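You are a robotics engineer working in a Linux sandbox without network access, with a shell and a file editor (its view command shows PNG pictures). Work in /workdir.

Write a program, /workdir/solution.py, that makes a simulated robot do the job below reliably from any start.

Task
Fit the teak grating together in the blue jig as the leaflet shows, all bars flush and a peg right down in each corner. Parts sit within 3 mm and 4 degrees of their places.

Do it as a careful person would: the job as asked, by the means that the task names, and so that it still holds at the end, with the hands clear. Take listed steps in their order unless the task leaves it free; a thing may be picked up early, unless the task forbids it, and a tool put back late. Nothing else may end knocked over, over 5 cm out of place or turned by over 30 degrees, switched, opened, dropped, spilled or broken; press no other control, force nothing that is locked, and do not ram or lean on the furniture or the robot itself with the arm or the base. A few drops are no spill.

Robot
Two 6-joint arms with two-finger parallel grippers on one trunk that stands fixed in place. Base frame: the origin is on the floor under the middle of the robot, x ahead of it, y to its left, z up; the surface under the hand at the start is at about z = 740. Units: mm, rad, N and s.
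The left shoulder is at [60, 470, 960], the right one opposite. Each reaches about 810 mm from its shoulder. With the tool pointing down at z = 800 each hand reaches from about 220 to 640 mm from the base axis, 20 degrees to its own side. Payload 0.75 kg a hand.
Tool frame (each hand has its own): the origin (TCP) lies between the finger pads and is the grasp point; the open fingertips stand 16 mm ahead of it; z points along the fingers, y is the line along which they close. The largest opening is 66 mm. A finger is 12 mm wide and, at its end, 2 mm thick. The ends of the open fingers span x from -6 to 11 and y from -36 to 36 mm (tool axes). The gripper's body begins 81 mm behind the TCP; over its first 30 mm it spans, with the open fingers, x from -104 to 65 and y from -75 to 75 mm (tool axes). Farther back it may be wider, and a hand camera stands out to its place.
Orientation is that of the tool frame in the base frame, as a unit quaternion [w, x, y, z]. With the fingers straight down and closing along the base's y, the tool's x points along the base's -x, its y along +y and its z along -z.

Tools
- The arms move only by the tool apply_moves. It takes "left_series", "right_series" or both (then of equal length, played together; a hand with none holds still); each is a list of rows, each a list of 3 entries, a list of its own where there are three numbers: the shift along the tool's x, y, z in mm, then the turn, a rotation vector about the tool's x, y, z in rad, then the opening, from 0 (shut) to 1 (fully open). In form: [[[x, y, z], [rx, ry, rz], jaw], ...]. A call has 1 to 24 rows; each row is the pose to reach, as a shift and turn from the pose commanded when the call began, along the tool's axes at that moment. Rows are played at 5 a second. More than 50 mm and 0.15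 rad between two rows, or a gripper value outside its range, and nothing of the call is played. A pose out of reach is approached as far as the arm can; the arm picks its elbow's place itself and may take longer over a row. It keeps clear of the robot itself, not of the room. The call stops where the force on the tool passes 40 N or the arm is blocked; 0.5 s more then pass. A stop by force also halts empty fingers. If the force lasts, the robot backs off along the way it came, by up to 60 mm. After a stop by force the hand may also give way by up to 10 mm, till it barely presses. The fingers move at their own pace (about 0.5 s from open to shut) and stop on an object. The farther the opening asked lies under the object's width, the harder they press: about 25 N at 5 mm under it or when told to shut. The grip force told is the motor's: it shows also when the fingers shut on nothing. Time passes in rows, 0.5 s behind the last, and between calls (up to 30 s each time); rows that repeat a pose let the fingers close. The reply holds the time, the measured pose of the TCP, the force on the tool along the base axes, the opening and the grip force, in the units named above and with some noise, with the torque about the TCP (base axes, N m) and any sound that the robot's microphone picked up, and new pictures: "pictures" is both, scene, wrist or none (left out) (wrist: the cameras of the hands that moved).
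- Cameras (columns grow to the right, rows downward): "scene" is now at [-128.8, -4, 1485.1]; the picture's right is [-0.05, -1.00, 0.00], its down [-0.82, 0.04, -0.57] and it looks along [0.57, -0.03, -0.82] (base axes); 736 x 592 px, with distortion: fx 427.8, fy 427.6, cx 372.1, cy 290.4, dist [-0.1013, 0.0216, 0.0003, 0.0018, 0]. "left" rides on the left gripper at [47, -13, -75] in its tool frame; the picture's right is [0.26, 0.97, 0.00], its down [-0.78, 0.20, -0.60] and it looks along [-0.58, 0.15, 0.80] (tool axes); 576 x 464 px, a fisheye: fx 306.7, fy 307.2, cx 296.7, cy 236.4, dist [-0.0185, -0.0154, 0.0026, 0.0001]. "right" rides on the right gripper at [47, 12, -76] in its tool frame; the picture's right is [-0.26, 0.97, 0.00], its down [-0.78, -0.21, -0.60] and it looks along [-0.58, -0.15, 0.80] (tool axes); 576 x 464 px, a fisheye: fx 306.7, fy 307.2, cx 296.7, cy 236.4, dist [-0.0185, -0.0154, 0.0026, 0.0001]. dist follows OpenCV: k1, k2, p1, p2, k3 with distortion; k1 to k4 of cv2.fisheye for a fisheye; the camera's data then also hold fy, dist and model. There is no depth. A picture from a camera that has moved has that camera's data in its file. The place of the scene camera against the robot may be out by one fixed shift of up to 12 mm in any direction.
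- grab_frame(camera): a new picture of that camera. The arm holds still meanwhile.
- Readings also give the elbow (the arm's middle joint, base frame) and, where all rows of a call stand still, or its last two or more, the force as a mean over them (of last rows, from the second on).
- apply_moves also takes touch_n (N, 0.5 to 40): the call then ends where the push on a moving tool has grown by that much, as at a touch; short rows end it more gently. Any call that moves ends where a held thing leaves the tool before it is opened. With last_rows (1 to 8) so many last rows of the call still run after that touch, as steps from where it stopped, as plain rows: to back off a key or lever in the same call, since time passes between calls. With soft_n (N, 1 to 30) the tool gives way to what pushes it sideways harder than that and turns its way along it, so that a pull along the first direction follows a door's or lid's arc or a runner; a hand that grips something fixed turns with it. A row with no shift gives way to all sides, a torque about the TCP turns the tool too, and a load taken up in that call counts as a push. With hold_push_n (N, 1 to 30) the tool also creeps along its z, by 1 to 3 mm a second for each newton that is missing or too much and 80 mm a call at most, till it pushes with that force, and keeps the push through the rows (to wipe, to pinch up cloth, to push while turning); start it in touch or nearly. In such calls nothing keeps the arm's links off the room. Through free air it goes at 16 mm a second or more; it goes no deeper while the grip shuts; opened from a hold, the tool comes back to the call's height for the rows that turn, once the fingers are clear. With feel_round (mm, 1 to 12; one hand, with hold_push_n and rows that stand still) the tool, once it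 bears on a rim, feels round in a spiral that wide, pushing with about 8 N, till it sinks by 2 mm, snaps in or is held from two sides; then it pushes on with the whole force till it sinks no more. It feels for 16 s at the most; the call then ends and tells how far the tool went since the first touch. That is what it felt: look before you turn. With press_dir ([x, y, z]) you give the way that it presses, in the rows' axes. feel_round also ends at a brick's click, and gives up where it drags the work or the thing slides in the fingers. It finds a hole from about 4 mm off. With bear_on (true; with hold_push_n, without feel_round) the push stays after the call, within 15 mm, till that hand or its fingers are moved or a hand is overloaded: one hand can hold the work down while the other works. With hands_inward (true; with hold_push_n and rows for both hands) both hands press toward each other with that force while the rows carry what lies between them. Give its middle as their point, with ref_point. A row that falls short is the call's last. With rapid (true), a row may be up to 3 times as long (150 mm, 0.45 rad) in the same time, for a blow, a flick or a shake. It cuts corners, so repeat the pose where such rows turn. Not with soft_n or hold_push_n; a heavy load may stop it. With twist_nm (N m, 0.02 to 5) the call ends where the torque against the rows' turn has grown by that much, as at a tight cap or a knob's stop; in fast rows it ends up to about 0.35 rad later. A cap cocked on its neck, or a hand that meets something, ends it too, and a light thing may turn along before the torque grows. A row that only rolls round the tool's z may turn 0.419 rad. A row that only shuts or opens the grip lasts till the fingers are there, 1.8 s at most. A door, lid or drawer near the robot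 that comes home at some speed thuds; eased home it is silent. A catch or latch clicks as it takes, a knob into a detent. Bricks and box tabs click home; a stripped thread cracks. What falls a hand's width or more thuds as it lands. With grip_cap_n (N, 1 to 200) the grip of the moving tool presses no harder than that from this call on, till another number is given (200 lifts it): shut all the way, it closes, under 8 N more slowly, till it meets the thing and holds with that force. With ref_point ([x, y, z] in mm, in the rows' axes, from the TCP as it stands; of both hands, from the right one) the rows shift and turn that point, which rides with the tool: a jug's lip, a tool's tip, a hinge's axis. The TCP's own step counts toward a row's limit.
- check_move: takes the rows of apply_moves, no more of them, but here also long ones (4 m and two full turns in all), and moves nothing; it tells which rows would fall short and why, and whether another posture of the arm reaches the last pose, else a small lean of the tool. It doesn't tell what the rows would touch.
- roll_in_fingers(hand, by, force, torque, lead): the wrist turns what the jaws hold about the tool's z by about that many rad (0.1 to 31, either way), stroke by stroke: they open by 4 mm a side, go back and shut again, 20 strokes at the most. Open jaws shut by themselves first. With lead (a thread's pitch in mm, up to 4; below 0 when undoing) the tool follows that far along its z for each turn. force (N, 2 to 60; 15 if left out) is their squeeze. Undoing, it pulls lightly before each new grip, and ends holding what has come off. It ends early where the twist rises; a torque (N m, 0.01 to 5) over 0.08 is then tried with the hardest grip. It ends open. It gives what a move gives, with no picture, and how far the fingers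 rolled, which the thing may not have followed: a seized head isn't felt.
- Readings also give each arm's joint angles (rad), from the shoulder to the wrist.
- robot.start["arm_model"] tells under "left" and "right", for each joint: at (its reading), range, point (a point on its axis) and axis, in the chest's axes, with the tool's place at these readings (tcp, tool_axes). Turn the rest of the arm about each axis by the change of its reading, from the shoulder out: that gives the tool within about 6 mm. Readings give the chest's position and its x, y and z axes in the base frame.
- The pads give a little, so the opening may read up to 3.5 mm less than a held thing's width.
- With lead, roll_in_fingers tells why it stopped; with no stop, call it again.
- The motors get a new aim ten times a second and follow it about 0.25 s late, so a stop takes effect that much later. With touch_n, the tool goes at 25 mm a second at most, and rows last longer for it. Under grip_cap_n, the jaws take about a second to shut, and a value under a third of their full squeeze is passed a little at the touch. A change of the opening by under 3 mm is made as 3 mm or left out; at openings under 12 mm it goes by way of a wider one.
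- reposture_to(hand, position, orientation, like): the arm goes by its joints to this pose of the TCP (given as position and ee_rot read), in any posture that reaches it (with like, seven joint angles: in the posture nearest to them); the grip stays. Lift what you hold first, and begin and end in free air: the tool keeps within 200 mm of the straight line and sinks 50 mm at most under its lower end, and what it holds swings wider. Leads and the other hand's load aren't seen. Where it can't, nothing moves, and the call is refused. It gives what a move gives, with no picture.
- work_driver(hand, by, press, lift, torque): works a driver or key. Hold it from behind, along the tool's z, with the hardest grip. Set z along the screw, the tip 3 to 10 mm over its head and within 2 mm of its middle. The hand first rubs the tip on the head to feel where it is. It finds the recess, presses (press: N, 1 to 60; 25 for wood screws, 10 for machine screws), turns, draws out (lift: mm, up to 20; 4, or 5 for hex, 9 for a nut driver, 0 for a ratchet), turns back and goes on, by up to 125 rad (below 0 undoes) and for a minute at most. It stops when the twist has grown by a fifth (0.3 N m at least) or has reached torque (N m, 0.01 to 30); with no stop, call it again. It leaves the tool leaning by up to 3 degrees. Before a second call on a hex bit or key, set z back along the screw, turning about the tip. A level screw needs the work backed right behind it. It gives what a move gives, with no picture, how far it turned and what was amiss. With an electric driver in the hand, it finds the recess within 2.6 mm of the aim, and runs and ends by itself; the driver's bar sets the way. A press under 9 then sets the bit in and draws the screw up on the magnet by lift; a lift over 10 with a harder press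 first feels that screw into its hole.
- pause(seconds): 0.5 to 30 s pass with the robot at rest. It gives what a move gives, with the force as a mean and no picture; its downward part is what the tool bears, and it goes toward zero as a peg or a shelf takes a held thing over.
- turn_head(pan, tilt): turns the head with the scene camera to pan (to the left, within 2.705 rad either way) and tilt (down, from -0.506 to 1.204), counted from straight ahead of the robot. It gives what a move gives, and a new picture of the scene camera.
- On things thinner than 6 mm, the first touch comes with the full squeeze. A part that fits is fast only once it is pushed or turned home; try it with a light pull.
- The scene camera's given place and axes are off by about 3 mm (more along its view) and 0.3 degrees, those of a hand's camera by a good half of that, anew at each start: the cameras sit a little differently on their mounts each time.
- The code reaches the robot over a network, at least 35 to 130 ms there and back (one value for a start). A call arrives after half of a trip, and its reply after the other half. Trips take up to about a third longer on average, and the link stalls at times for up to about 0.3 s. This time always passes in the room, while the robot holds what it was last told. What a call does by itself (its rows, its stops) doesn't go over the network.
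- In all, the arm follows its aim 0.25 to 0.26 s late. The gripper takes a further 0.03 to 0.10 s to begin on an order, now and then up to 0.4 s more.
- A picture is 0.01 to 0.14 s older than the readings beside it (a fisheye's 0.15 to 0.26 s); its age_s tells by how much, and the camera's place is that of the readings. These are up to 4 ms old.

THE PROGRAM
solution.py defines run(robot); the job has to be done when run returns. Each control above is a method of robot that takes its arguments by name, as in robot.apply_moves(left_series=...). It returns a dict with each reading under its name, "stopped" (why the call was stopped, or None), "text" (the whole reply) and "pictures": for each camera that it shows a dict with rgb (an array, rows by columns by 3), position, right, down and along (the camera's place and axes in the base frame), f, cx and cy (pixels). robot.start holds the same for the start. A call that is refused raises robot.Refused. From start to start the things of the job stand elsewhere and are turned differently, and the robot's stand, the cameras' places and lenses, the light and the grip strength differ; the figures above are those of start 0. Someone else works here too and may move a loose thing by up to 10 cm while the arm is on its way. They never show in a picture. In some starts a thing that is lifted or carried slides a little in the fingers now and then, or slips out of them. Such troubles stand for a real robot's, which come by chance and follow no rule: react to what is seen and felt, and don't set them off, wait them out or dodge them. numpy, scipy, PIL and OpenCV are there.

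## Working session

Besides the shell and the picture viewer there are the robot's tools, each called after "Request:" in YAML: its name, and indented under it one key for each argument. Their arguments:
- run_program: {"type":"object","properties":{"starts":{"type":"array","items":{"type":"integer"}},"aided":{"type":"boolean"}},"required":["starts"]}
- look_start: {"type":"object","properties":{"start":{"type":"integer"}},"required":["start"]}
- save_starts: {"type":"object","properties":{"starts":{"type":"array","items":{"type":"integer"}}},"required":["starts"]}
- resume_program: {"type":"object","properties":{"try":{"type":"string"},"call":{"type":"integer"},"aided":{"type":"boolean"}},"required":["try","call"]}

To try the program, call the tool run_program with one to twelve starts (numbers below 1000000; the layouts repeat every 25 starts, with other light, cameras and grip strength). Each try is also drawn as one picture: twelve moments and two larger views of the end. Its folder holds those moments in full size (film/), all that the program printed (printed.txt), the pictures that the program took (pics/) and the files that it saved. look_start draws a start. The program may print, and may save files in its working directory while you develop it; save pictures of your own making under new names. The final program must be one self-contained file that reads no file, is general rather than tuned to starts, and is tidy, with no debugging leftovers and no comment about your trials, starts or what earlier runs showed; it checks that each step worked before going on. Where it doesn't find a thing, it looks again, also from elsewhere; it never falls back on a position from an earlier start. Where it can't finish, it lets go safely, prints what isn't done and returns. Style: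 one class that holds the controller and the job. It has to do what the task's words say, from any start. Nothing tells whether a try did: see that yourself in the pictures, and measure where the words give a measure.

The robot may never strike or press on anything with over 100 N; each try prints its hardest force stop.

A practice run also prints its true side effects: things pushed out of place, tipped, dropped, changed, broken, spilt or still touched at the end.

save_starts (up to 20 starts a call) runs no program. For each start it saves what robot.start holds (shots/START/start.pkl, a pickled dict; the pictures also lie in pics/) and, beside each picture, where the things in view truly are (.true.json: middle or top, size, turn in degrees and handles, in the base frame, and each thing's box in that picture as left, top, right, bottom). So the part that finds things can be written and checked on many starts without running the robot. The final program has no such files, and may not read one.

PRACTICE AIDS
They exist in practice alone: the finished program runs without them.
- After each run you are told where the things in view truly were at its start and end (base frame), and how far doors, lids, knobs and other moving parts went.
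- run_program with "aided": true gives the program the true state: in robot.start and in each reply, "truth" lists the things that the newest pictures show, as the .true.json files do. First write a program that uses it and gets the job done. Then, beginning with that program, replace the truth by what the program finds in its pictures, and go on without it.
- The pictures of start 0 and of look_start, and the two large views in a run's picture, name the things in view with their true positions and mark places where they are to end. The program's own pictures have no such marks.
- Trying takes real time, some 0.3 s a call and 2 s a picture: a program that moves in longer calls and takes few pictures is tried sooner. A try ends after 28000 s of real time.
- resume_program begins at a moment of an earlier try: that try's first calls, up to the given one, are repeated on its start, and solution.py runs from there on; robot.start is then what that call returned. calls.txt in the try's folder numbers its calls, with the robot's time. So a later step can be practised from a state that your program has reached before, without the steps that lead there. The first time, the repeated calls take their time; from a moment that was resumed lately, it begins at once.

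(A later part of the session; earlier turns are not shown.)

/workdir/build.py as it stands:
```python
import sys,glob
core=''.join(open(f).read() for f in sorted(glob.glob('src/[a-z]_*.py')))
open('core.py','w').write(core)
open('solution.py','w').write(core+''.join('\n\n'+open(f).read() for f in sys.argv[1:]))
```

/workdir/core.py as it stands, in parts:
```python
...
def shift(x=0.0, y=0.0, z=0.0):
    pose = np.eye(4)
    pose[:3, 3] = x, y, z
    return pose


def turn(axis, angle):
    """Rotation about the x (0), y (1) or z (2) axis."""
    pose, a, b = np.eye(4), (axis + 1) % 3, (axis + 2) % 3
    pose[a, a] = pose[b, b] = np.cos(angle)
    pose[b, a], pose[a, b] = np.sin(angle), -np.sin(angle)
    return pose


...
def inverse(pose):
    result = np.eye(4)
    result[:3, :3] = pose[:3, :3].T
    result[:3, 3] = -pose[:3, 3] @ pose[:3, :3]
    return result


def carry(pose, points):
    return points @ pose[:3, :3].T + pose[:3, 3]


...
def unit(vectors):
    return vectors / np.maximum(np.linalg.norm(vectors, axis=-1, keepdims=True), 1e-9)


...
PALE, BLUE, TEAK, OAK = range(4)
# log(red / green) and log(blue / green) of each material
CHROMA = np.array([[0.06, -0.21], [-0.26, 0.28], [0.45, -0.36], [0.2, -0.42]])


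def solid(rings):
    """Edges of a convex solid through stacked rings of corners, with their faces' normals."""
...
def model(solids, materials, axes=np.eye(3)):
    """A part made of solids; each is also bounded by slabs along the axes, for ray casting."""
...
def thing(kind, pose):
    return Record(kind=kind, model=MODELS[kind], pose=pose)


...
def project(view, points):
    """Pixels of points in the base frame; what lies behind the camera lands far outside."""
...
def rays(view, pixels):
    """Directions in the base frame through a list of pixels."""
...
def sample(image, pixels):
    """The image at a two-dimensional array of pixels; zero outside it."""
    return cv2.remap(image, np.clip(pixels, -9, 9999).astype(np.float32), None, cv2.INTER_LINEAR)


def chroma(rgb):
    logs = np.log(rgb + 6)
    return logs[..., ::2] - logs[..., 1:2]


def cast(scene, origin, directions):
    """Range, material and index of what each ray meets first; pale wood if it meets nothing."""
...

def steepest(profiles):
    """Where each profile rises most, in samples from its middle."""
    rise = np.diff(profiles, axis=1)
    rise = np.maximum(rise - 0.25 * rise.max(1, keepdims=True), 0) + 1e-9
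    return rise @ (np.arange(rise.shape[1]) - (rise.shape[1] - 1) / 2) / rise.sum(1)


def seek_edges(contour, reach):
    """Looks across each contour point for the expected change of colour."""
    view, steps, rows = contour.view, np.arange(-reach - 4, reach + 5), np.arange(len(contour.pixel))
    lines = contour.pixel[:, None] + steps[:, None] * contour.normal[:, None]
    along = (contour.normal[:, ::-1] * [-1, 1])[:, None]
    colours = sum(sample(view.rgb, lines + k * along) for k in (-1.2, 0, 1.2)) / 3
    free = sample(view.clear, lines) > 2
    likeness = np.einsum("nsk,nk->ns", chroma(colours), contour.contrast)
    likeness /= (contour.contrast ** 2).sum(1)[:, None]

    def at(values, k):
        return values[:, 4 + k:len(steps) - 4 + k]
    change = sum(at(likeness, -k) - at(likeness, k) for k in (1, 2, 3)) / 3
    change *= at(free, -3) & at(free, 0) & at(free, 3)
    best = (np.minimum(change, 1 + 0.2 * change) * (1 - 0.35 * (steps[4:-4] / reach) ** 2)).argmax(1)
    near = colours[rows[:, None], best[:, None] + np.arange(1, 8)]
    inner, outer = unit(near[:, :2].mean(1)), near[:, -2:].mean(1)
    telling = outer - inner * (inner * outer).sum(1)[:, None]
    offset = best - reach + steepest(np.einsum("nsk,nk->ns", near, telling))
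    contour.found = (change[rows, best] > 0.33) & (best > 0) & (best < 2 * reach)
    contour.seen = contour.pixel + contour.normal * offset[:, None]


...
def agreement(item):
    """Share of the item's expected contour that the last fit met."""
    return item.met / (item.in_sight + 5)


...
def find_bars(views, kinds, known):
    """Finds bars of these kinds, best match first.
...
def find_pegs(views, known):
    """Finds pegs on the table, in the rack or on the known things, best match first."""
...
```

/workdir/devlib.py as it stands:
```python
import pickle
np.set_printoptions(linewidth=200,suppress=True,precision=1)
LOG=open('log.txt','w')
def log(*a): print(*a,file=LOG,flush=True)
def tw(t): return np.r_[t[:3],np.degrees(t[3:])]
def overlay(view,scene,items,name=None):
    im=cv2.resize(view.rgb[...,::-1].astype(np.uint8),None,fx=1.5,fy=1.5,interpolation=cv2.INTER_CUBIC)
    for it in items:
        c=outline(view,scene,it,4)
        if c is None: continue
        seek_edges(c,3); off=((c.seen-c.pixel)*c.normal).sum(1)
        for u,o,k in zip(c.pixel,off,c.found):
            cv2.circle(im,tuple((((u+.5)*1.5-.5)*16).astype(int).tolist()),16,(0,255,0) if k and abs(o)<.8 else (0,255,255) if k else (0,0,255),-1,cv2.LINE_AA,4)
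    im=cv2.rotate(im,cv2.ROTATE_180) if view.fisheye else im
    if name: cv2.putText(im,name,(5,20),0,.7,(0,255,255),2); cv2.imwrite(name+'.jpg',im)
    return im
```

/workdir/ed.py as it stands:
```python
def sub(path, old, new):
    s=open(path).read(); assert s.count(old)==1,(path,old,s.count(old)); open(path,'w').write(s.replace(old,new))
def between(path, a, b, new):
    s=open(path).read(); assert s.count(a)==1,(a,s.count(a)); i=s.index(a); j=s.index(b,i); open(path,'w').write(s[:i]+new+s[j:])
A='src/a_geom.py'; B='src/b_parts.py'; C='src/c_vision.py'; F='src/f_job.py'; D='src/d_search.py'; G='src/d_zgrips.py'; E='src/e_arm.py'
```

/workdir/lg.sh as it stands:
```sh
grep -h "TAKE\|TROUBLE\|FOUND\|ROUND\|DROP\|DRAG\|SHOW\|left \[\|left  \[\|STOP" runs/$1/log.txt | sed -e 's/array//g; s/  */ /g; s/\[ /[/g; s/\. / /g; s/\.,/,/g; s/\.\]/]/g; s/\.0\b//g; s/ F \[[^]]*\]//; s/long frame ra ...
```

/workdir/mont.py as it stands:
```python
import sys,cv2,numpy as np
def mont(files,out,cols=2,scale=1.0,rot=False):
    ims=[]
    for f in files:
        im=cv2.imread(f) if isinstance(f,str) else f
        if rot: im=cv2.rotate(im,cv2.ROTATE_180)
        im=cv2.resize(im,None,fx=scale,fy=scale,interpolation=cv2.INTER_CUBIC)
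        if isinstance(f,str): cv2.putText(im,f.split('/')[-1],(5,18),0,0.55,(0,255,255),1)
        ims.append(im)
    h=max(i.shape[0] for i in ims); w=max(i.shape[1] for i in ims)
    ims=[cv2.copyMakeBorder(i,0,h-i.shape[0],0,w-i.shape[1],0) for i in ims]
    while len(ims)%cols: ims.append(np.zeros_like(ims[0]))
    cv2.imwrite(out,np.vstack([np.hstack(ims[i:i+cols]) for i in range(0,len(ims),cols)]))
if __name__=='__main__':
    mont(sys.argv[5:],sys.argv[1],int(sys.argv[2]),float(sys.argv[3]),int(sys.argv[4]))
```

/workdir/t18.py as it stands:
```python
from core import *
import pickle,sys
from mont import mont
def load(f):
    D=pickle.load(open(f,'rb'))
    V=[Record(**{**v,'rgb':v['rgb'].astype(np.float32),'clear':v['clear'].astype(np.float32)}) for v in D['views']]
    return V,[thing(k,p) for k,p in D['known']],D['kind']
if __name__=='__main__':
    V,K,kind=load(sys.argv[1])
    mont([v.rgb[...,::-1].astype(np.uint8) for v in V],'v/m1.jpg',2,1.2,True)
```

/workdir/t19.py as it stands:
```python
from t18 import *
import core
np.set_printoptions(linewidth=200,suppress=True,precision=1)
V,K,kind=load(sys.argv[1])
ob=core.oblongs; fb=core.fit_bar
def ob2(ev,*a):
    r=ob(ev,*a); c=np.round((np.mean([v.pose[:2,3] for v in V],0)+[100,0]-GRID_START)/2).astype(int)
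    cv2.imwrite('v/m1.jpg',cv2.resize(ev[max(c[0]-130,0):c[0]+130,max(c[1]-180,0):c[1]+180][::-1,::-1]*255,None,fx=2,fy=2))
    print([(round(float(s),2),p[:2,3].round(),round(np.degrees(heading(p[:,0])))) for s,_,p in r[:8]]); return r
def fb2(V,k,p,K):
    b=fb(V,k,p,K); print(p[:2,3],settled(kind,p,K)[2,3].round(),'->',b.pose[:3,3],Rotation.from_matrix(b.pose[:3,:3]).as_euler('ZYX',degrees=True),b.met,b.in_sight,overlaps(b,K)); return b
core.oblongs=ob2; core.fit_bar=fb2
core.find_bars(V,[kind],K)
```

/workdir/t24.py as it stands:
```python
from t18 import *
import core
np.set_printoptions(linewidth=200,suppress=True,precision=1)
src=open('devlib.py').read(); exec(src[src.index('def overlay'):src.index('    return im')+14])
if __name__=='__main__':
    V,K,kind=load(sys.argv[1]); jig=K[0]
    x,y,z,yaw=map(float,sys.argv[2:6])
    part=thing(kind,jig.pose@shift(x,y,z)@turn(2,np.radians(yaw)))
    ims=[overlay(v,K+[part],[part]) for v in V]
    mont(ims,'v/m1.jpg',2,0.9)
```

View /workdir/v/m1.jpg

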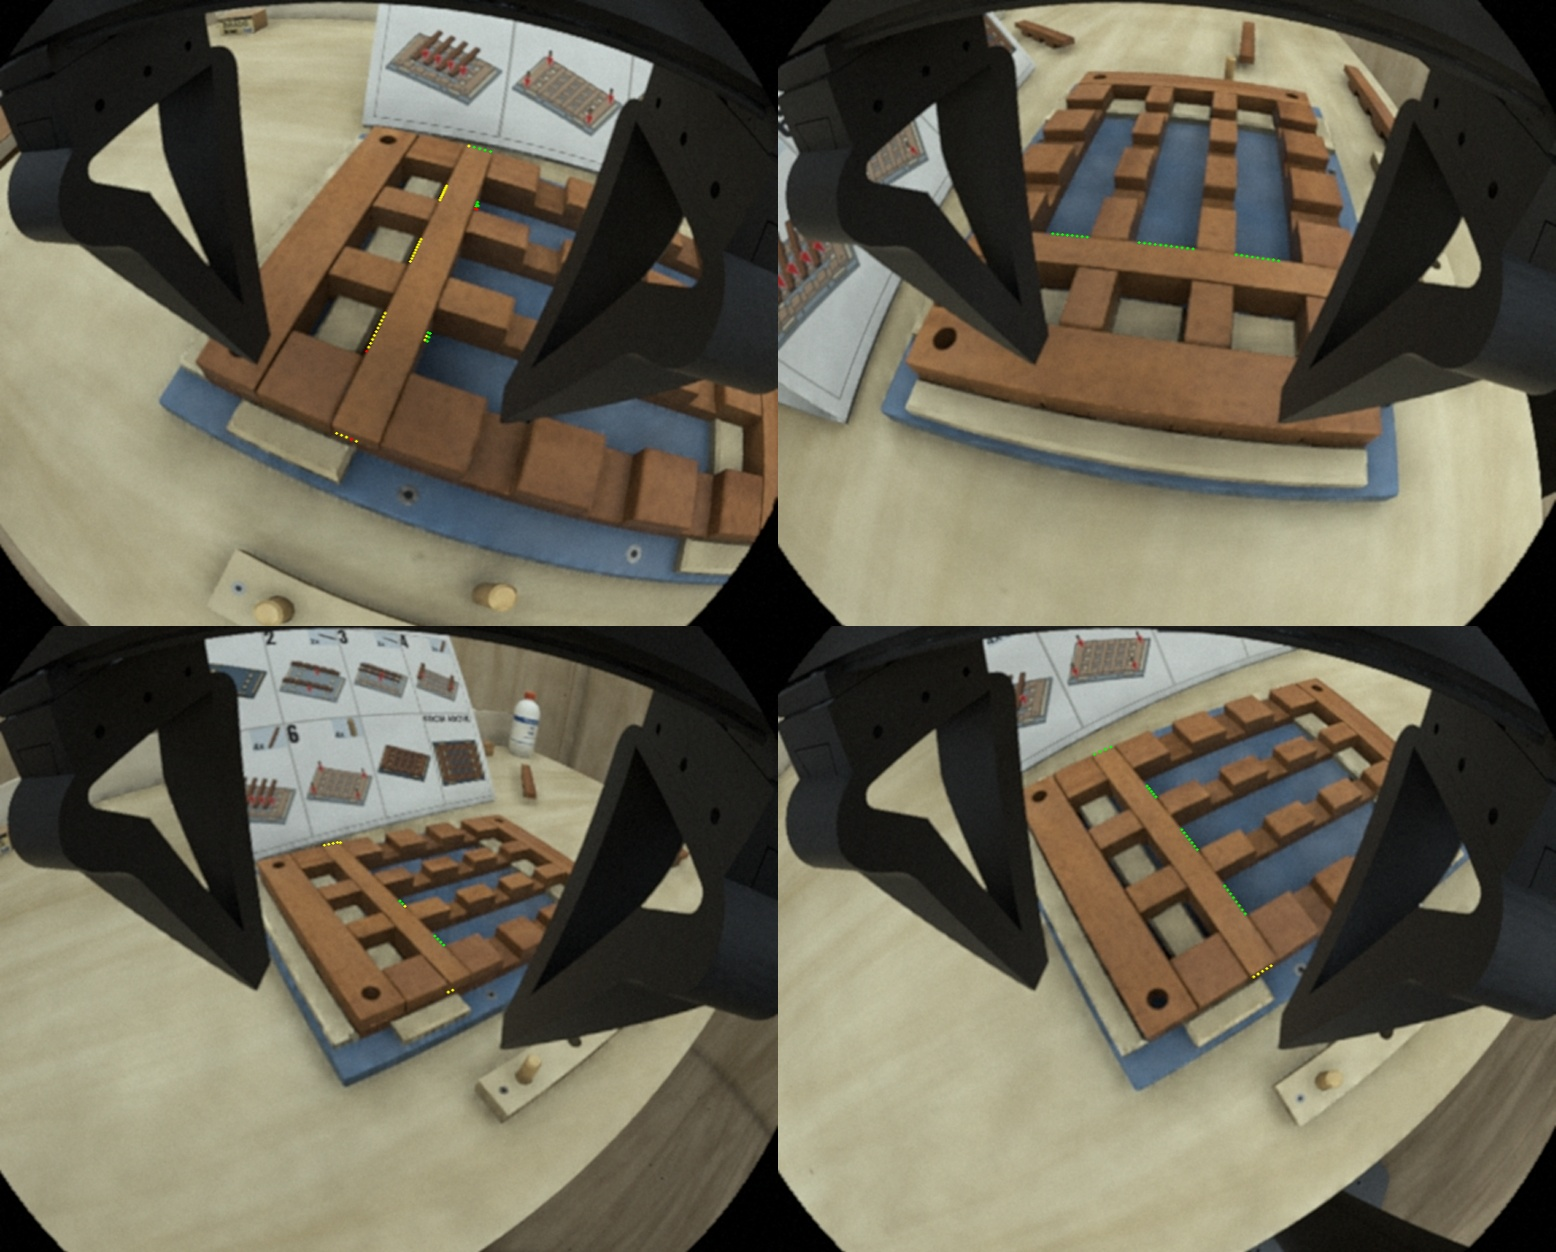

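```bash
cd /workdir; cp -r src src_026.bak; grep -n "cast(" src/*.py | cut -c1-170; ls runs/02[3-6]*/round*.pkl | wc -l; python - <<'E'
import pickle
D=pickle.load(open('runs/009_start3/data.pkl','rb'))
print(type(D), D.keys() if isinstance(D,dict) else len(D))
E
cat lay.py t9.py | head -60
```

```text
src/c_vision.py:63:def cast(scene, origin, directions):
src/c_vision.py:105:    ranges, material, index = (v.reshape(3, -1) for v in cast(scene, view.pose[:3, 3], probes))
src/d_search.py:81:    heights = eye[2] + cast(known, eye, directions)[0] * directions[:, 2]
src/d_search.py:105:    expected = (cast(known, view.pose[:3, 3], rays(view, pixels))[1] == TEAK).reshape(teak.shape)
82
<class 'dict'> dict_keys(['start', 'views', 'log', 'scene', 'jig', 'arms'])
import json,glob,sys
def layout(s):
    T={}
    for f in glob.glob(f'shots/{s}/pics/*.true.json'):
        for t in json.load(open(f))['things']: T[(t['name'],tuple(t['centre']))]=t
    return [t for k,t in sorted(T.items())]
if __name__=='__main__':
  for s in range(12):
    print(s,'; '.join(f"{''.join(w[0] for w in t['name'].split())} {t['centre'][0]:.0f},{t['centre'][1]:.0f}"+(f"/{t['yaw']:.0f}" if 'peg' not in t['name'] or t['tilt'] else '')+('L' if t['tilt'] else '') for t in layout(s)))
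from core import *
import pickle,time,sys
from lay import layout
np.set_printoptions(linewidth=200,suppress=True,precision=1)
for s in range(12):
    D=pickle.load(open(f'runs/009_start{s}/data.pkl','rb')); v=make_view(D['scene']); j=thing('jig',D['jig']); T=layout(s); t=time.time()
    B=find_bars([v],[k for k,_ in leaflet_steps()[:10]],[j]); t1=time.time()-t; out=[]
    for b in B:
        m=min(T,key=lambda t:np.linalg.norm(b.pose[:3,3]-t['centre'])); e=np.linalg.norm(b.pose[:3,3]-m['centre'])
        out.append(f"{e:.0f}/{agreement(b):.2f}"+('' if m['name']==b.kind else '!'+b.kind))
    V=[]
    for d in D['views']: w=make_view(d['P']); w.pose=d['pose']; V.append(w)
    t=time.time(); P=find_pegs(V,[j]+B); t2=time.time()-t; o2=[]
    for b in P:
        m=min(T,key=lambda t:np.linalg.norm(b.pose[:3,3]-t['centre'])); e=b.pose[:3,3]-m['centre']
        o2.append(f"{agreement(b):.2f}({b.in_sight}){np.linalg.norm(e):.0f}")
    L=find_leaflet(v,j)
    print(s,len(B),sum("!" in o for o in out)," ".join(o2),f"{t2:.1f}s")
```

```bash
cd /workdir; python - <<'E'
from ed import *
between(C,'def cast(','def steepest','''def cast(scene, origin, directions):
    """Range, material, index and levelness of what each ray meets first; else the pale table."""
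    nearest, level = np.full(len(directions), np.inf), np.ones(len(directions))
    material, index = np.full(len(directions), PALE), np.full(len(directions), -1)
    for i, item in enumerate(scene):
        axes = item.pose[:3, :3] @ item.model.axes.T
        slabs = item.model.slabs - (origin - item.pose[:3, 3]) @ axes
        rate = 1 / (directions @ axes + 1e-12)
        a, b = slabs[:, 0].min(0) * rate, slabs[:, 1].max(0) * rate
        near = np.flatnonzero(np.maximum(np.minimum(a, b).max(1), 0) < np.maximum(a, b).min(1))
        a, b = slabs[:, 0] * rate[near, None], slabs[:, 1] * rate[near, None]
        faces = np.minimum(a, b)
        enter, leave = faces.max(2), np.maximum(a, b).min(2)
        enter[(enter >= leave) | (enter <= 0)] = np.inf
        hit = np.flatnonzero(enter.min(1) < nearest[near])
        ray, first = near[hit], enter[hit].argmin(1)
        nearest[ray], material[ray], index[ray] = enter[hit, first], item.model.materials[first], i
        level[ray] = abs(axes[2, faces[hit, first].argmax(1)])
    return nearest, material, index, level


def outline(view, scene, item, spacing, shading=True):
    """Points on the item's edges where the camera should see another material or a side in shade."""
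    shape, eye = item.model, carry(inverse(item.pose), view.pose[:3, 3])
    facing = np.einsum("ejk,ek->ej", shape.normals, eye - shape.edges[:, 0]) > 0
    upward, shading = shape.normals @ item.pose[2, :3], shading & (shape.edge_material == TEAK)
    crease = shading & facing.all(1) & (upward.max(1) > 0.6) & (upward.min(1) < 0.4)
    outward = (shape.normals * np.where(crease[:, None] & (upward > 0.6), -1, 1)[..., None]).sum(1)
    edge = np.flatnonzero((facing[:, 0] != facing[:, 1]) | crease)
    a, b = shape.edges[edge, 0], shape.edges[edge, 1]
    closest = np.linalg.norm(np.array([a, b, (a + b) / 2]) - eye, axis=2).min(0)
    counts = np.round(np.linalg.norm(b - a, axis=1) / closest * view.focal[0] / spacing).astype(int)
    if not counts.any():
        return None
    edge, a, b = (np.repeat(values, counts, 0) for values in (edge, a, b))
    local = a + (b - a) * np.concatenate([(np.arange(n) + 0.5) / n for n in counts if n])[:, None]
    pixel, ahead, outside = project(view, carry(item.pose, np.array(
        [local, local + 0.5 * unit(b - a), local + 0.3 * outward[edge]])))
    normal = unit((ahead - pixel)[:, ::-1] * [1, -1])
    normal *= np.sign(((outside - pixel) * normal).sum(1))[:, None]
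    distance = np.linalg.norm(local - eye, axis=1)
    keep = sample(view.clear, pixel[None])[0] > 4
    keep &= np.linalg.norm(ahead - pixel, axis=1) * distance > 0.1 * view.focal[0]
    if not keep.any():
        return None
    edge, local, pixel, normal, distance = (v[keep] for v in (edge, local, pixel, normal, distance))
    probes = rays(view, np.concatenate([pixel + step * normal for step in (2.2, 3.8, -2.2)]))
    ranges, material, index, level = (v.reshape(3, -1) for v in cast(scene, view.pose[:3, 3], probes))
    own, me = shape.edge_material[edge], [other is item for other in scene].index(True)
    shaded = shading[edge] & (material[0] == own) & (level[:2].max(0) < 0.4) & (level[2] > 0.6)
    keep = (shaded | (material[0] != own)) & (material[1] == material[0]) & (material[2] == own) & (index[2] == me)
    keep &= (ranges[0] > distance - np.where(index[0] == me, 8, 2)) & (ranges[2] > distance - 25)
    if not keep.any():
        return None
    contrast = CHROMA[own] - CHROMA[material[0]]
    weights = contrast @ [[1, -1, 0], [0, -1, 1]] / ((contrast ** 2).sum(1)[:, None] + 1e-9)
    weights[shaded] = 1 / (3 * SHADE)
    return Record(view=view, item=item, local=local[keep], pixel=pixel[keep], normal=normal[keep],
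                  weights=weights[keep], shaded=shaded[keep], lit=level[2, keep] > 0.6, out=material[0][keep], outlevel=level[0][keep])


''')
sub(C,'''    likeness = np.einsum("nsk,nk->ns", chroma(colours), contour.contrast)
    likeness /= (contour.contrast ** 2).sum(1)[:, None]
''','''    likeness = np.einsum("nsk,nk->ns", np.log(colours + 6), contour.weights)
''')
sub(C,'''    inner, outer = unit(near[:, :2].mean(1)), near[:, -2:].mean(1)
    telling = outer - inner * (inner * outer).sum(1)[:, None]
''','''    inner, outer = unit(near[:, :2].mean(1)), unit(near[:, -2:].mean(1))
    alike = (inner * outer).sum(1)[:, None]
    telling = np.where(contour.lit[:, None] & VARIANT, outer * alike - inner, outer - inner * alike)
    telling[contour.shaded] = -inner[contour.shaded]
    contour.change = change[rows, best]
''')
sub(B,'''[0.2, -0.42]])
''','''[0.2, -0.42]])
SHADE = 0.4  # log of how much brighter a top is than a side
VARIANT = False
''')
E
python build.py; cat > t25.py <<'E'
from t18 import *
import core,glob
np.set_printoptions(linewidth=200,suppress=True,precision=2)
for run in sorted({f.split('/')[1] for f in glob.glob('runs/02[3-6]*/round*.pkl')}):
  for var in (False,True):
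    core.VARIANT=var; R=[]
    for f in sorted(glob.glob(f'runs/{run}/round*.pkl'))[:8]:
        V,K,kind=load(f); jig=K[0]
        for v in V:
            for it in K[1:]:
                if it.kind=='peg' or np.linalg.norm(it.pose[:2,3]-jig.pose[:2,3])>140: continue
                c=outline(v,K,it,4)
                if not c: continue
                seek_edges(c,3); off=((c.seen-c.pixel)*c.normal).sum(1)
                floor=abs(c.local[:,2])<1
                R.append(np.c_[c.shaded*1+(c.shaded&floor),c.lit,c.out,c.outlevel>.5,c.found,off,c.change])
    if not R: continue
    R=np.concatenate(R); out=[]
    for name,m in (('shade',R[:,0]==1),('notch',R[:,0]==2),('lit/blue',(R[:,0]==0)&(R[:,1]==1)&(R[:,2]==BLUE)),('lit/pale',(R[:,0]==0)&(R[:,1]==1)&(R[:,2]==PALE)&(R[:,3]==1)),('lit/pside',(R[:,0]==0)&(R[:,1]==1)&(R[:,2]==PALE)&(R[:,3]==0)),('side/blue',(R[:,0]==0)&(R[:,1]==0)&(R[:,2]==BLUE)),('side/pale',(R[:,0]==0)&(R[:,1]==0)&(R[:,2]==PALE))):
        if var and name[:3]!='lit' or m.sum()<10: continue
        r=R[m]; out.append(f"{name} n{len(r)} met{np.mean((r[:,4]>0)&(abs(r[:,5])<1.3)):.2f} b{np.median(r[:,5]):.1f}"+(f" ch{np.percentile(r[:,6],[10,50])}" if name in('shade','notch') else ''))
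    print(run,int(var),' | '.join(out))
E
python t25.py
```

```text
026_start25 0 shade n6905 met0.87 b0.1 ch[0.62 1.57] | notch n1281 met0.69 b0.4 ch[0.06 1.16] | lit/blue n4580 met0.69 b-0.0 | lit/pale n3994 met0.67 b0.1 | lit/pside n324 met0.68 b0.6 | side/blue n3859 met0.69 b-0.4 | side/pale n3699 met0.13 b3.2
026_start25 1 lit/blue n4580 met0.70 b-0.2 | lit/pale n3994 met0.78 b-0.0 | lit/pside n324 met0.86 b0.0
026_start26 0 shade n747 met0.82 b-0.5 ch[1.14 1.9 ] | notch n244 met0.81 b-0.3 ch[0.67 1.53] | lit/blue n1024 met0.80 b0.3 | lit/pale n758 met0.32 b2.0 | lit/pside n92 met0.48 b0.9 | side/blue n599 met0.82 b-0.4 | side/pale n572 met0.40 b1.8
026_start26 1 lit/blue n1024 met0.86 b-0.0 | lit/pale n758 met0.48 b1.0 | lit/pside n92 met0.57 b0.4
026_start33 0 shade n737 met0.96 b0.0 ch[0.88 1.46] | notch n344 met0.97 b0.3 ch[0.82 1.41] | lit/blue n845 met0.96 b-0.2 | lit/pale n715 met0.89 b-0.1 | lit/pside n77 met0.66 b0.2 | side/blue n496 met0.99 b-0.4 | side/pale n306 met0.23 b2.7
026_start33 1 lit/blue n845 met0.90 b-0.5 | lit/pale n715 met0.94 b-0.2 | lit/pside n77 met0.84 b-0.3
026_start34 0 shade n6613 met0.89 b-0.2 ch[1.13 1.92] | notch n1109 met0.68 b0.0 ch[0.11 1.54] | lit/blue n4420 met0.83 b0.2 | lit/pale n4260 met0.76 b0.1 | lit/pside n185 met0.59 b0.7 | side/blue n2692 met0.67 b-0.3 | side/pale n1909 met0.21 b2.6
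026_start34 1 lit/blue n4420 met0.87 b-0.2 | lit/pale n4260 met0.88 b0.1 | lit/pside n185 met0.79 b0.3
```

```bash
cd /workdir; python - <<'E'
from ed import *
sub(C,'''    keep = sample(view.clear, pixel[None])[0] > 4
''','''    own, spans = shape.edge_material[edge], (local @ shape.axes.T)[:, None]
    within = ((spans > shape.slabs[:, 0] - 0.01) & (spans < shape.slabs[:, 1] + 0.01)).all(2)
    seam = (within & (shape.materials == own[:, None])).sum(1) > 1
    keep = ~seam & (sample(view.clear, pixel[None])[0] > 4)
''')
sub(C,'''    edge, local, pixel, normal, distance = (v[keep] for v in (edge, local, pixel, normal, distance))
''','''    own, local, pixel, normal, distance = (v[keep] for v in (own, local, pixel, normal, distance))
''')
sub(C,'''    own, me = shape.edge_material[edge], [other is item for other in scene].index(True)
    shaded = shading[edge] & (material[0] == own) & (level[:2].max(0) < 0.4) & (level[2] > 0.6)
''','''    me = [other is item for other in scene].index(True)
    shaded = shading & (material[0] == own) & (level[:2].max(0) < 0.4) & (level[2] > 0.6)
''')
sub(C,'''shading & (shape.edge_material == TEAK)''','''shading and shape.materials[0] == TEAK''')
sub(B,'VARIANT = False','VARIANT = True')
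sub(B,'SHADE = 0.4','SHADE = 0.6')
E
python build.py; sed -i 's/for var in (False,True):/for var in (True,):/; s/if var and name\[:3\]!=.lit. or m.sum/if m.sum/' t25.py; python t25.py
```

```text
026_start25 1 shade n6905 met0.85 b0.1 ch[0.41 1.07] | notch n1156 met0.68 b0.4 ch[0.04 0.72] | lit/blue n3959 met0.72 b-0.2 | lit/pale n3553 met0.83 b-0.1 | lit/pside n317 met0.86 b-0.0 | side/blue n3428 met0.70 b-0.5 | side/pale n794 met0.28 b3.2
026_start26 1 shade n747 met0.81 b-0.5 ch[0.77 1.28] | notch n242 met0.80 b-0.3 ch[0.46 1.03] | lit/blue n892 met0.88 b-0.0 | lit/pale n635 met0.44 b1.0 | lit/pside n87 met0.55 b0.4 | side/blue n518 met0.83 b-0.6 | side/pale n161 met0.76 b0.2
026_start33 1 shade n737 met0.94 b0.0 ch[0.58 0.99] | notch n341 met0.96 b0.3 ch[0.59 0.95] | lit/blue n756 met0.94 b-0.4 | lit/pale n678 met0.95 b-0.2 | lit/pside n75 met0.84 b-0.2 | side/blue n467 met0.99 b-0.4 | side/pale n67 met0.88 b-0.4
026_start34 1 shade n6613 met0.88 b-0.2 ch[0.76 1.29] | notch n888 met0.68 b0.1 ch[0.05 0.92] | lit/blue n3727 met0.88 b-0.2 | lit/pale n3834 met0.92 b0.0 | lit/pside n173 met0.79 b0.4 | side/blue n2460 met0.65 b-0.4 | side/pale n384 met0.54 b1.1
```

```bash
cd /workdir; cat > t26.py <<'E'
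from t24 import *
V,K,kind=load(sys.argv[1]); idx=[int(a) for a in sys.argv[2:]]
mont([overlay(V[i],K,K) for i in idx],'v/m1.jpg',2,1.1)
E
python t26.py runs/026_start25/round9.pkl 0 1
```

```text
(no output)
```

View /workdir/v/m1.jpg

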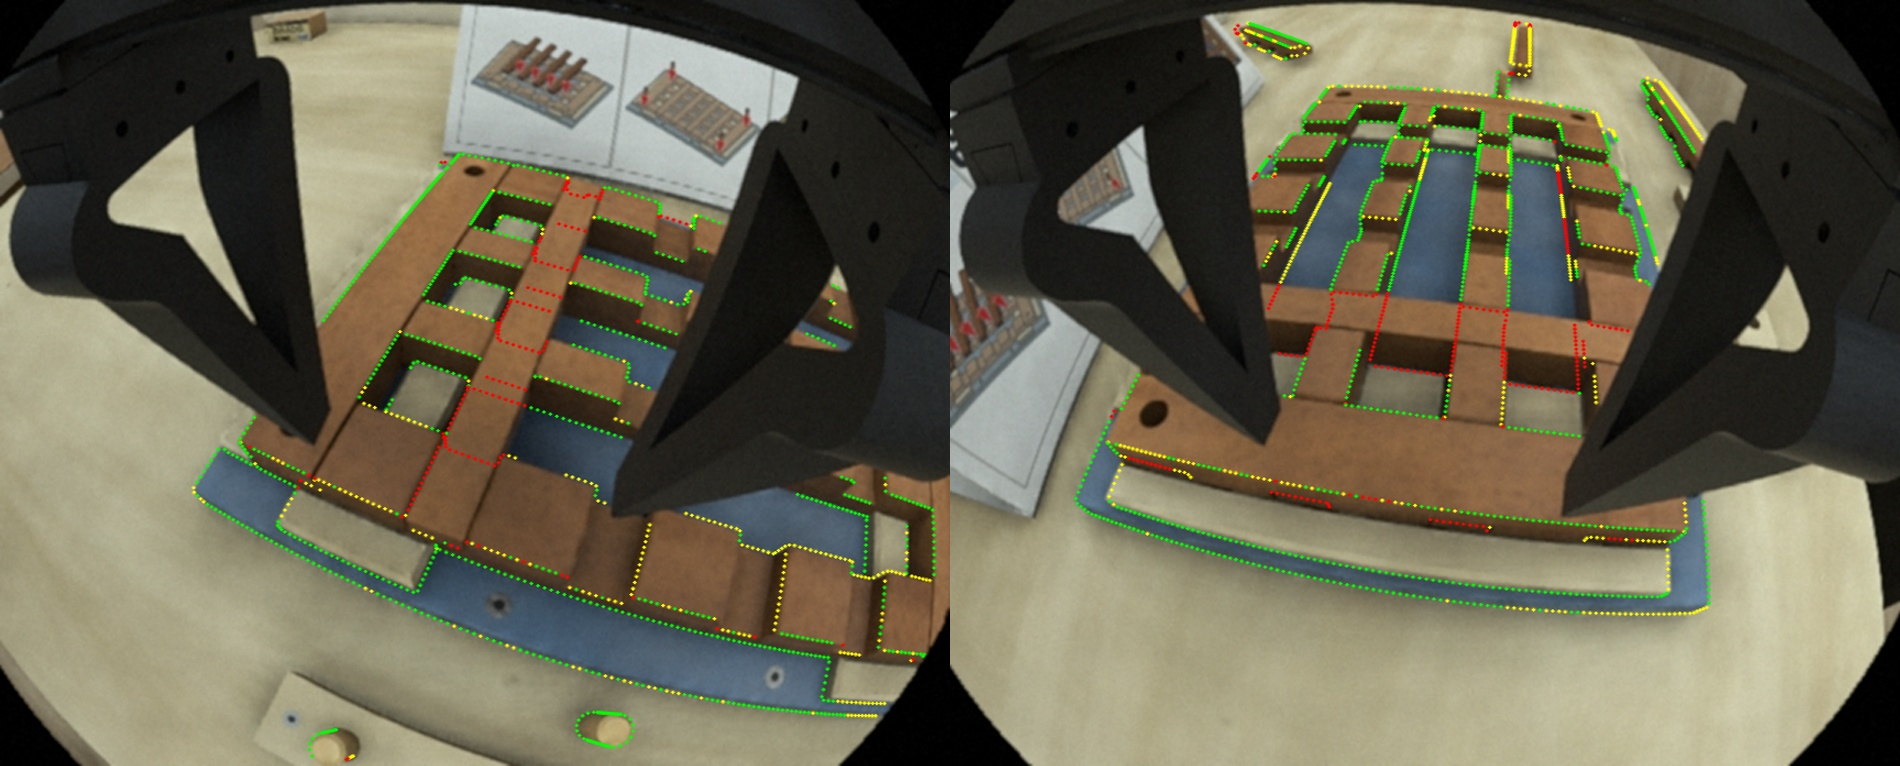

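```bash
cd /workdir; cat > t27.py <<'E'
from t18 import *
import re,glob,time,multiprocessing as mp
np.set_printoptions(linewidth=200,suppress=True,precision=1)
cv2.setNumThreads(1)
def truth(f):
    n=re.findall(r'round(\d+)',f)[0]
    for l in open(f.rsplit('/',1)[0]+'/log.txt'):
        if l.startswith(f'ROUND {n} '): return eval(l[l.index('] [')+2:])
def one(f):
    V,K,kind=load(f); t=time.time(); T=truth(f)
    F=find_pegs(V,K) if kind=='peg' else find_bars(V,[kind],K)
    T=[x for x in T if not any(np.linalg.norm(k.pose[:3,3]-x[0])<15 and k.kind==kind for k in K)]
    out=[]
    for b in F:
        m=min(T,key=lambda x:np.linalg.norm(b.pose[:3,3]-x[0]),default=None); tilt=np.degrees(np.arccos(np.clip(b.pose[2,2],-1,1)))
        if kind=='peg': tilt=min(tilt,180-tilt)
        d=b.pose[:3,3]-m[0] if m else np.full(3,99)
        ok=m and np.linalg.norm(d[:2])<14 and abs(d[2])<3 and abs(tilt-m[2])<12
        out.append(f"{'ok' if ok else 'BAD '+str(d.round())+f' tilt {tilt:.0f}'} {agreement(b):.2f}/{b.in_sight}")
    return f"{f[9:-4].replace('start','').replace('round','')} {''.join(w[0] for w in kind.split())} z/tilt {[(x[0][2],x[2]) for x in T]} {out} {time.time()-t:.0f}s"
if __name__=='__main__':
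    fs=sys.argv[1:] or sorted(glob.glob('runs/026*/round*.pkl'),key=lambda f:(f[:16],len(f),f))
    with mp.Pool(2) as p:
        for r in p.imap(one,fs): print(r.replace("'",""),flush=True)
E
OMP_NUM_THREADS=1 timeout 570 python t27.py
```

```text
25/1 lfr z/tilt [(770.0, 0)] [ok 0.95/1155] 7s
25/2 lfr z/tilt [(750.0, 0)] [ok 0.95/1166] 6s
25/3 lb z/tilt [(750.0, 0)] [ok 0.94/1110] 5s
25/4 lb z/tilt [(750.0, 0)] [ok 0.90/1128] 5s
25/5 lb z/tilt [(750.0, 0)] [ok 0.94/1164] 5s
25/6 lb z/tilt [(762.0, 0)] [ok 0.95/1020] 6s
25/7 sfr z/tilt [(750.0, 0)] [ok 0.97/913] 5s
25/8 sfr z/tilt [(750.0, 0)] [ok 0.96/674] 6s
25/9 cs z/tilt [(762.0, 0)] [ok 0.87/328] 6s
25/10 cs z/tilt [(762.0, 0)] [ok 0.88/331] 6s
25/11 cs z/tilt [(750.0, 0)] [ok 0.97/864] 5s
25/12 cs z/tilt [(762.0, 0)] [ok 0.89/341] 6s
25/13 cs z/tilt [(762.0, 0)] [ok 0.91/343] 6s
25/14 cs z/tilt [(762.0, 0)] [ok 0.90/332] 6s
25/15 cs z/tilt [(762.0, 0)] [ok 0.91/338] 6s
25/16 cs z/tilt [(781.0, 90)] [ok 0.97/602] 6s
25/17 cs z/tilt [(749.0, 90)] [ok 0.92/913] 6s
25/18 cs z/tilt [(750.0, 0)] [ok 0.93/891] 5s
25/19 cs z/tilt [(767.0, 35)] [] 22s
25/20 cs z/tilt [(767.0, 35)] [] 23s
25/21 cs z/tilt [(767.0, 35)] [] 21s
25/22 cs z/tilt [(767.0, 35)] [] 13s
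25/23 cs z/tilt [(767.0, 35)] [] 6s
26/1 lfr z/tilt [(770.0, 0)] [ok 0.96/1258] 6s
26/2 lfr z/tilt [(750.0, 0)] [ok 0.96/1322] 5s
26/3 lb z/tilt [(750.0, 0)] [ok 0.95/1181] 5s
26/4 lb z/tilt [(750.0, 0)] [ok 0.95/1177] 4s
26/5 lb z/tilt [(772.0, 8)] [ok 0.87/769] 7s
26/6 sfr z/tilt [(757.0, 42)] [] 8s
26/7 sfr z/tilt [(757.0, 42)] [] 17s
26/8 sfr z/tilt [(755.0, 90)] [BAD [-15. -47.  -0.] tilt 90 0.59/894] 6s
26/9 sfr z/tilt [(755.0, 90)] [ok 0.70/930] 6s
26/10 sfr z/tilt [(776.0, 7)] [] 17s
26/11 sfr z/tilt [(776.0, 7)] [] 17s
26/12 sfr z/tilt [(776.0, 7)] [] 17s
26/13 sfr z/tilt [(777.0, 9)] [] 12s
26/14 sfr z/tilt [(777.0, 9)] [] 15s
26/15 sfr z/tilt [(776.0, 7)] [] 18s
26/16 sfr z/tilt [(776.0, 7)] [] 16s
26/17 sfr z/tilt [(776.0, 7)] [] 16s
26/18 sfr z/tilt [(777.0, 9)] [] 7s
26/19 sfr z/tilt [(777.0, 9)] [] 15s
33/1 lfr z/tilt [(768.0, 7)] [ok 0.85/1163] 6s
33/2 lb z/tilt [(765.0, 53)] [ok 0.97/865] 6s
34/1 lfr z/tilt [(750.0, 0)] [ok 0.96/1383] 5s
34/2 lb z/tilt [(750.0, 0)] [ok 0.94/1158] 5s
34/3 sfr z/tilt [(773.0, 90)] [ok 0.96/597] 6s
34/4 cs z/tilt [(782.0, 0)] [ok 0.95/417] 6s
34/5 cs z/tilt [(782.0, 0)] [ok 0.92/522] 6s
34/6 cs z/tilt [(782.0, 0)] [ok 0.96/387] 6s
34/7 cs z/tilt [(771.0, 67)] [ok 0.90/362] 6s
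34/8 cs z/tilt [(771.0, 67)] [ok 0.91/390] 6s
34/9 cs z/tilt [(771.0, 67)] [] 5s
34/10 cs z/tilt [(771.0, 67)] [ok 0.91/288] 5s
34/11 cs z/tilt [(771.0, 67)] [ok 0.93/361] 6s
34/12 cs z/tilt [(771.0, 67)] [ok 0.93/467] 6s
34/13 cs z/tilt [(771.0, 67)] [ok 0.90/390] 7s
34/14 cs z/tilt [(771.0, 67)] [ok 0.92/384] 6s
34/15 cs z/tilt [(782.0, 180)] [ok 0.93/609] 7s
34/16 cs z/tilt [(749.0, 90)] [ok 0.88/945] 5s
34/17 cs z/tilt [(749.0, 90)] [ok 0.89/942] 5s
34/18 p z/tilt [(745.0, 90)] [ok 0.88/93] 3s
34/19 p z/tilt [(745.0, 90)] [BAD [ 6.  8. 10.] tilt 0 0.48/20, BAD [42. 97.  0.] tilt 90 0.44/4] 3s
34/20 p z/tilt [(745.0, 90)] [ok 0.91/117, BAD [  7. 120.  10.] tilt 0 0.56/74, BAD [ 22. 158.  -0.] tilt 90 0.55/6] 3s
34/21 p z/tilt [(745.0, 90)] [] 3s
34/22 p z/tilt [(745.0, 90)] [BAD [ 58. 110.  -0.] tilt 90 0.76/28] 3s
```

```bash
cd /workdir; python t19.py runs/026_start25/round19.pkl | cut -c1-200; python - <<'E'
from t18 import *
V,K,kind=load('runs/026_start25/round19.pkl'); V2,_,_=load('runs/026_start26/round6.pkl'); V3,_,_=load('runs/026_start26/round10.pkl')
mont([v.rgb[...,::-1].astype(np.uint8) for v in (V[0],V[1],V2[0],V2[3],V3[0],V3[3])],'v/m1.jpg',3,1.0,True)
E
```

```text
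[(0.42, array([538., -80.]), 0), (0.4, array([528., -81.]), 177), (0.4, array([530., -79.]), 3), (0.39, array([504., -80.]), 0), (0.38, array([504., -81.]), 3), (0.37, array([504., -78.]), 177), (0.36
[538. -80.] 762.0 -> [518.6 -79.6 769.8] [ -0.4  -0.1 -12.6] 142 455 False
[527.7 -80.9] 762.0 -> [518.3 -79.9 769.6] [179.5  -0.1  13.5] 143 455 False
[504. -80.] 762.0 -> [518.5 -79.  769.1] [-0.4 -0.1 -5.4] 130 439 False
[503.9 -77.7] 762.0 -> [518.5 -79.5 769.5] [179.5  -0.   11.2] 142 449 False
[504.4 -83.2] 768.0 -> [505.3 -84.7 773.8] [  5.4   5.2 -83.9] 77 561 False
[ 816.  -196.1] 740.0 -> [ 815.4 -195.2  749. ] [153.5   0.  -90. ] 28 150 False
[530.6 -82. ] 772.0 -> [517.3 -84.  781.1] [  7.5  -2.4 -89.1] 72 558 False
[517.4 -77.9] 772.0 -> [491.8 -73.5 777.4] [174.5 -10.5 -95.3] 137 662 False[ WARN:0@5.661] global loadsave.cpp:1063 imwrite_ Unsupported depth image for selected encoder is fallbacked to CV_8U.
```

View /workdir/v/m1.jpg

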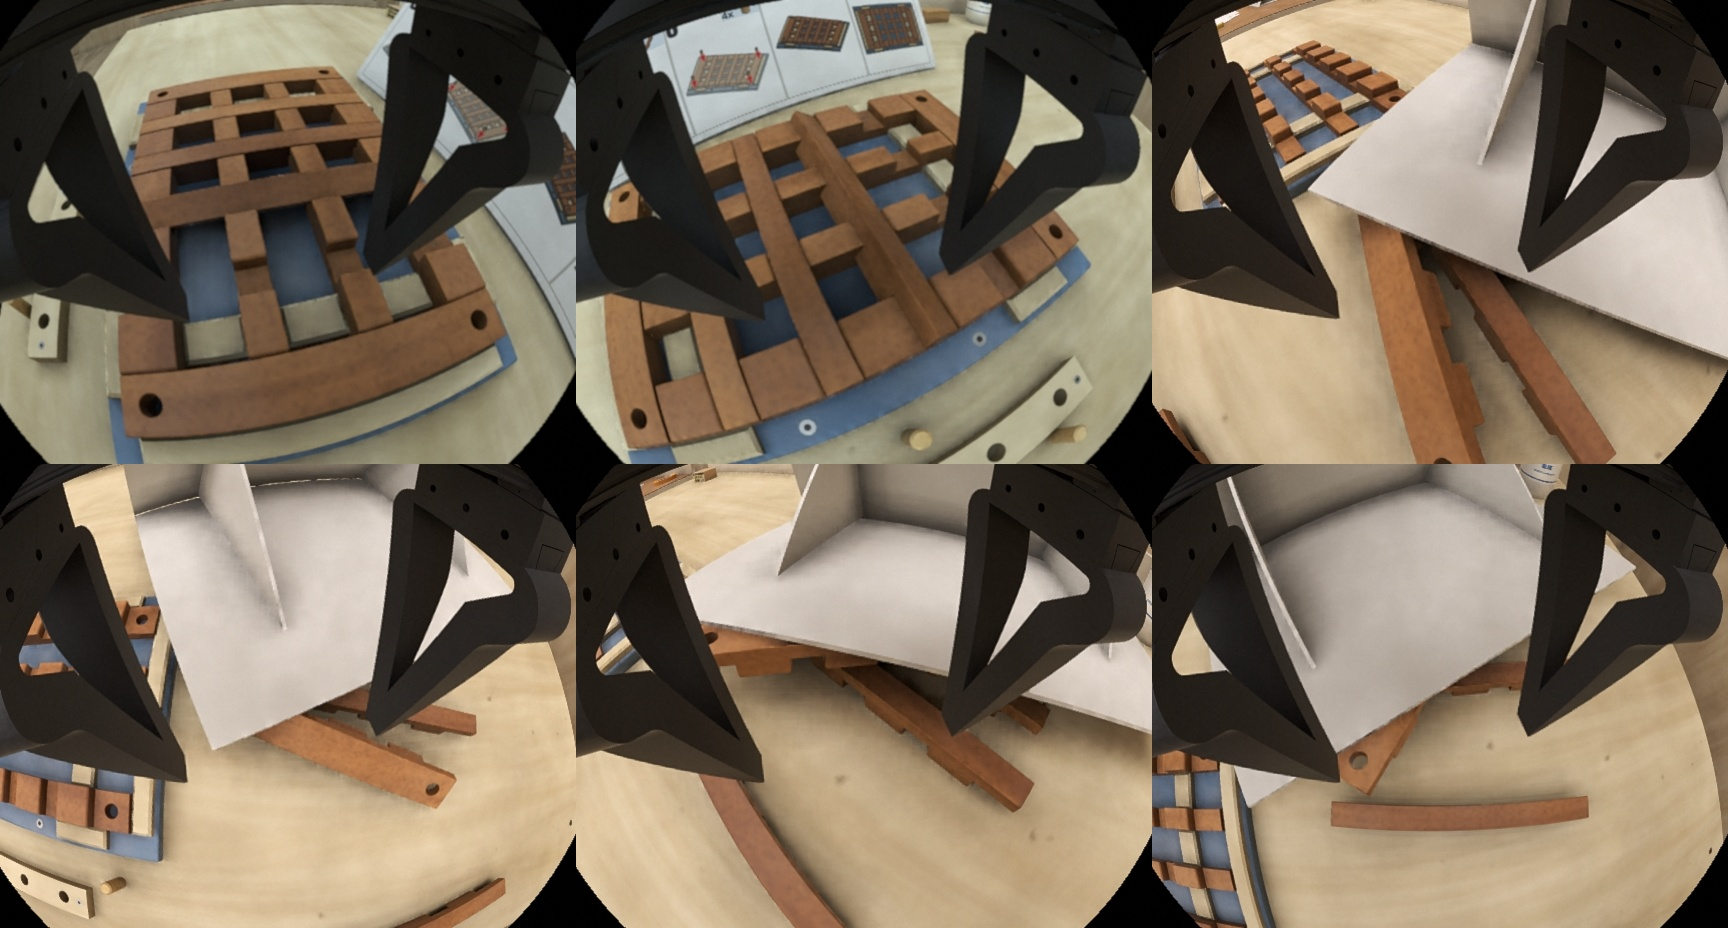

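```bash
cd /workdir; python - <<'E'
from t24 import *
ims=[]
for r in (19,21):
    V,K,kind=load(f'runs/026_start34/round{r}.pkl'); print([k.pose[:3,3] for k in K if k.kind=='peg'],[v.pose[:3,3] for v in V])
    p=thing('peg',shift(304,23,745)@turn(2,np.radians(16))@turn(1,np.pi/2)); K=K+[p]
    ims+=[overlay(v,K,[k for k in K if k.kind in('peg','jig')]) for v in V]
mont(ims,'v/m1.jpg',4,0.58)
E
sed -n '/TAKE 10 peg \[304.5/,/TROUBLE/p' runs/026_start34/log.txt | cut -c1-170
```

```text
[array([314.8,  36. , 755. ]), array([314.2, 143.8, 755. ]), array([310.2, 179.5, 755. ])] [array([ 136.9,  -84.3, 1029.8]), array([  80.8,  -88.8, 1079.2]), array([  65. ,  -22.3, 1053.1]), array([ 162.3, -118.1, 1126.1])]
[array([315.1,  37.2, 755. ]), array([314.3, 145.7, 755. ]), array([309.4, 180.5, 755. ])] [array([ 100.9,  457.3, 1025.1]), array([ 140.6,  648.1, 1002.2]), array([ -19.1,  623.9, 1028.9]), array([-134.9,  690.6, 1101.6])]
TAKE 10 peg [304.5  23.3 745. ] roll 0 left final cost 5.5 at [0. 0. 6.] pitch 0.78 w 10.0 lean 0.0 call 659 t1935
      l248 t1945 cam [-0.2 -0.2  0.2  0.   0.1  0.1] jig 174/174 part 34/35 
      l249 t1947 cam [-0.6  0.3  0.4 -0.2  0.1  0.3] jig 160/192 part 0/0 
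TROUBLE it is not where it was at [304.2  23.4 745. ] call 662
```

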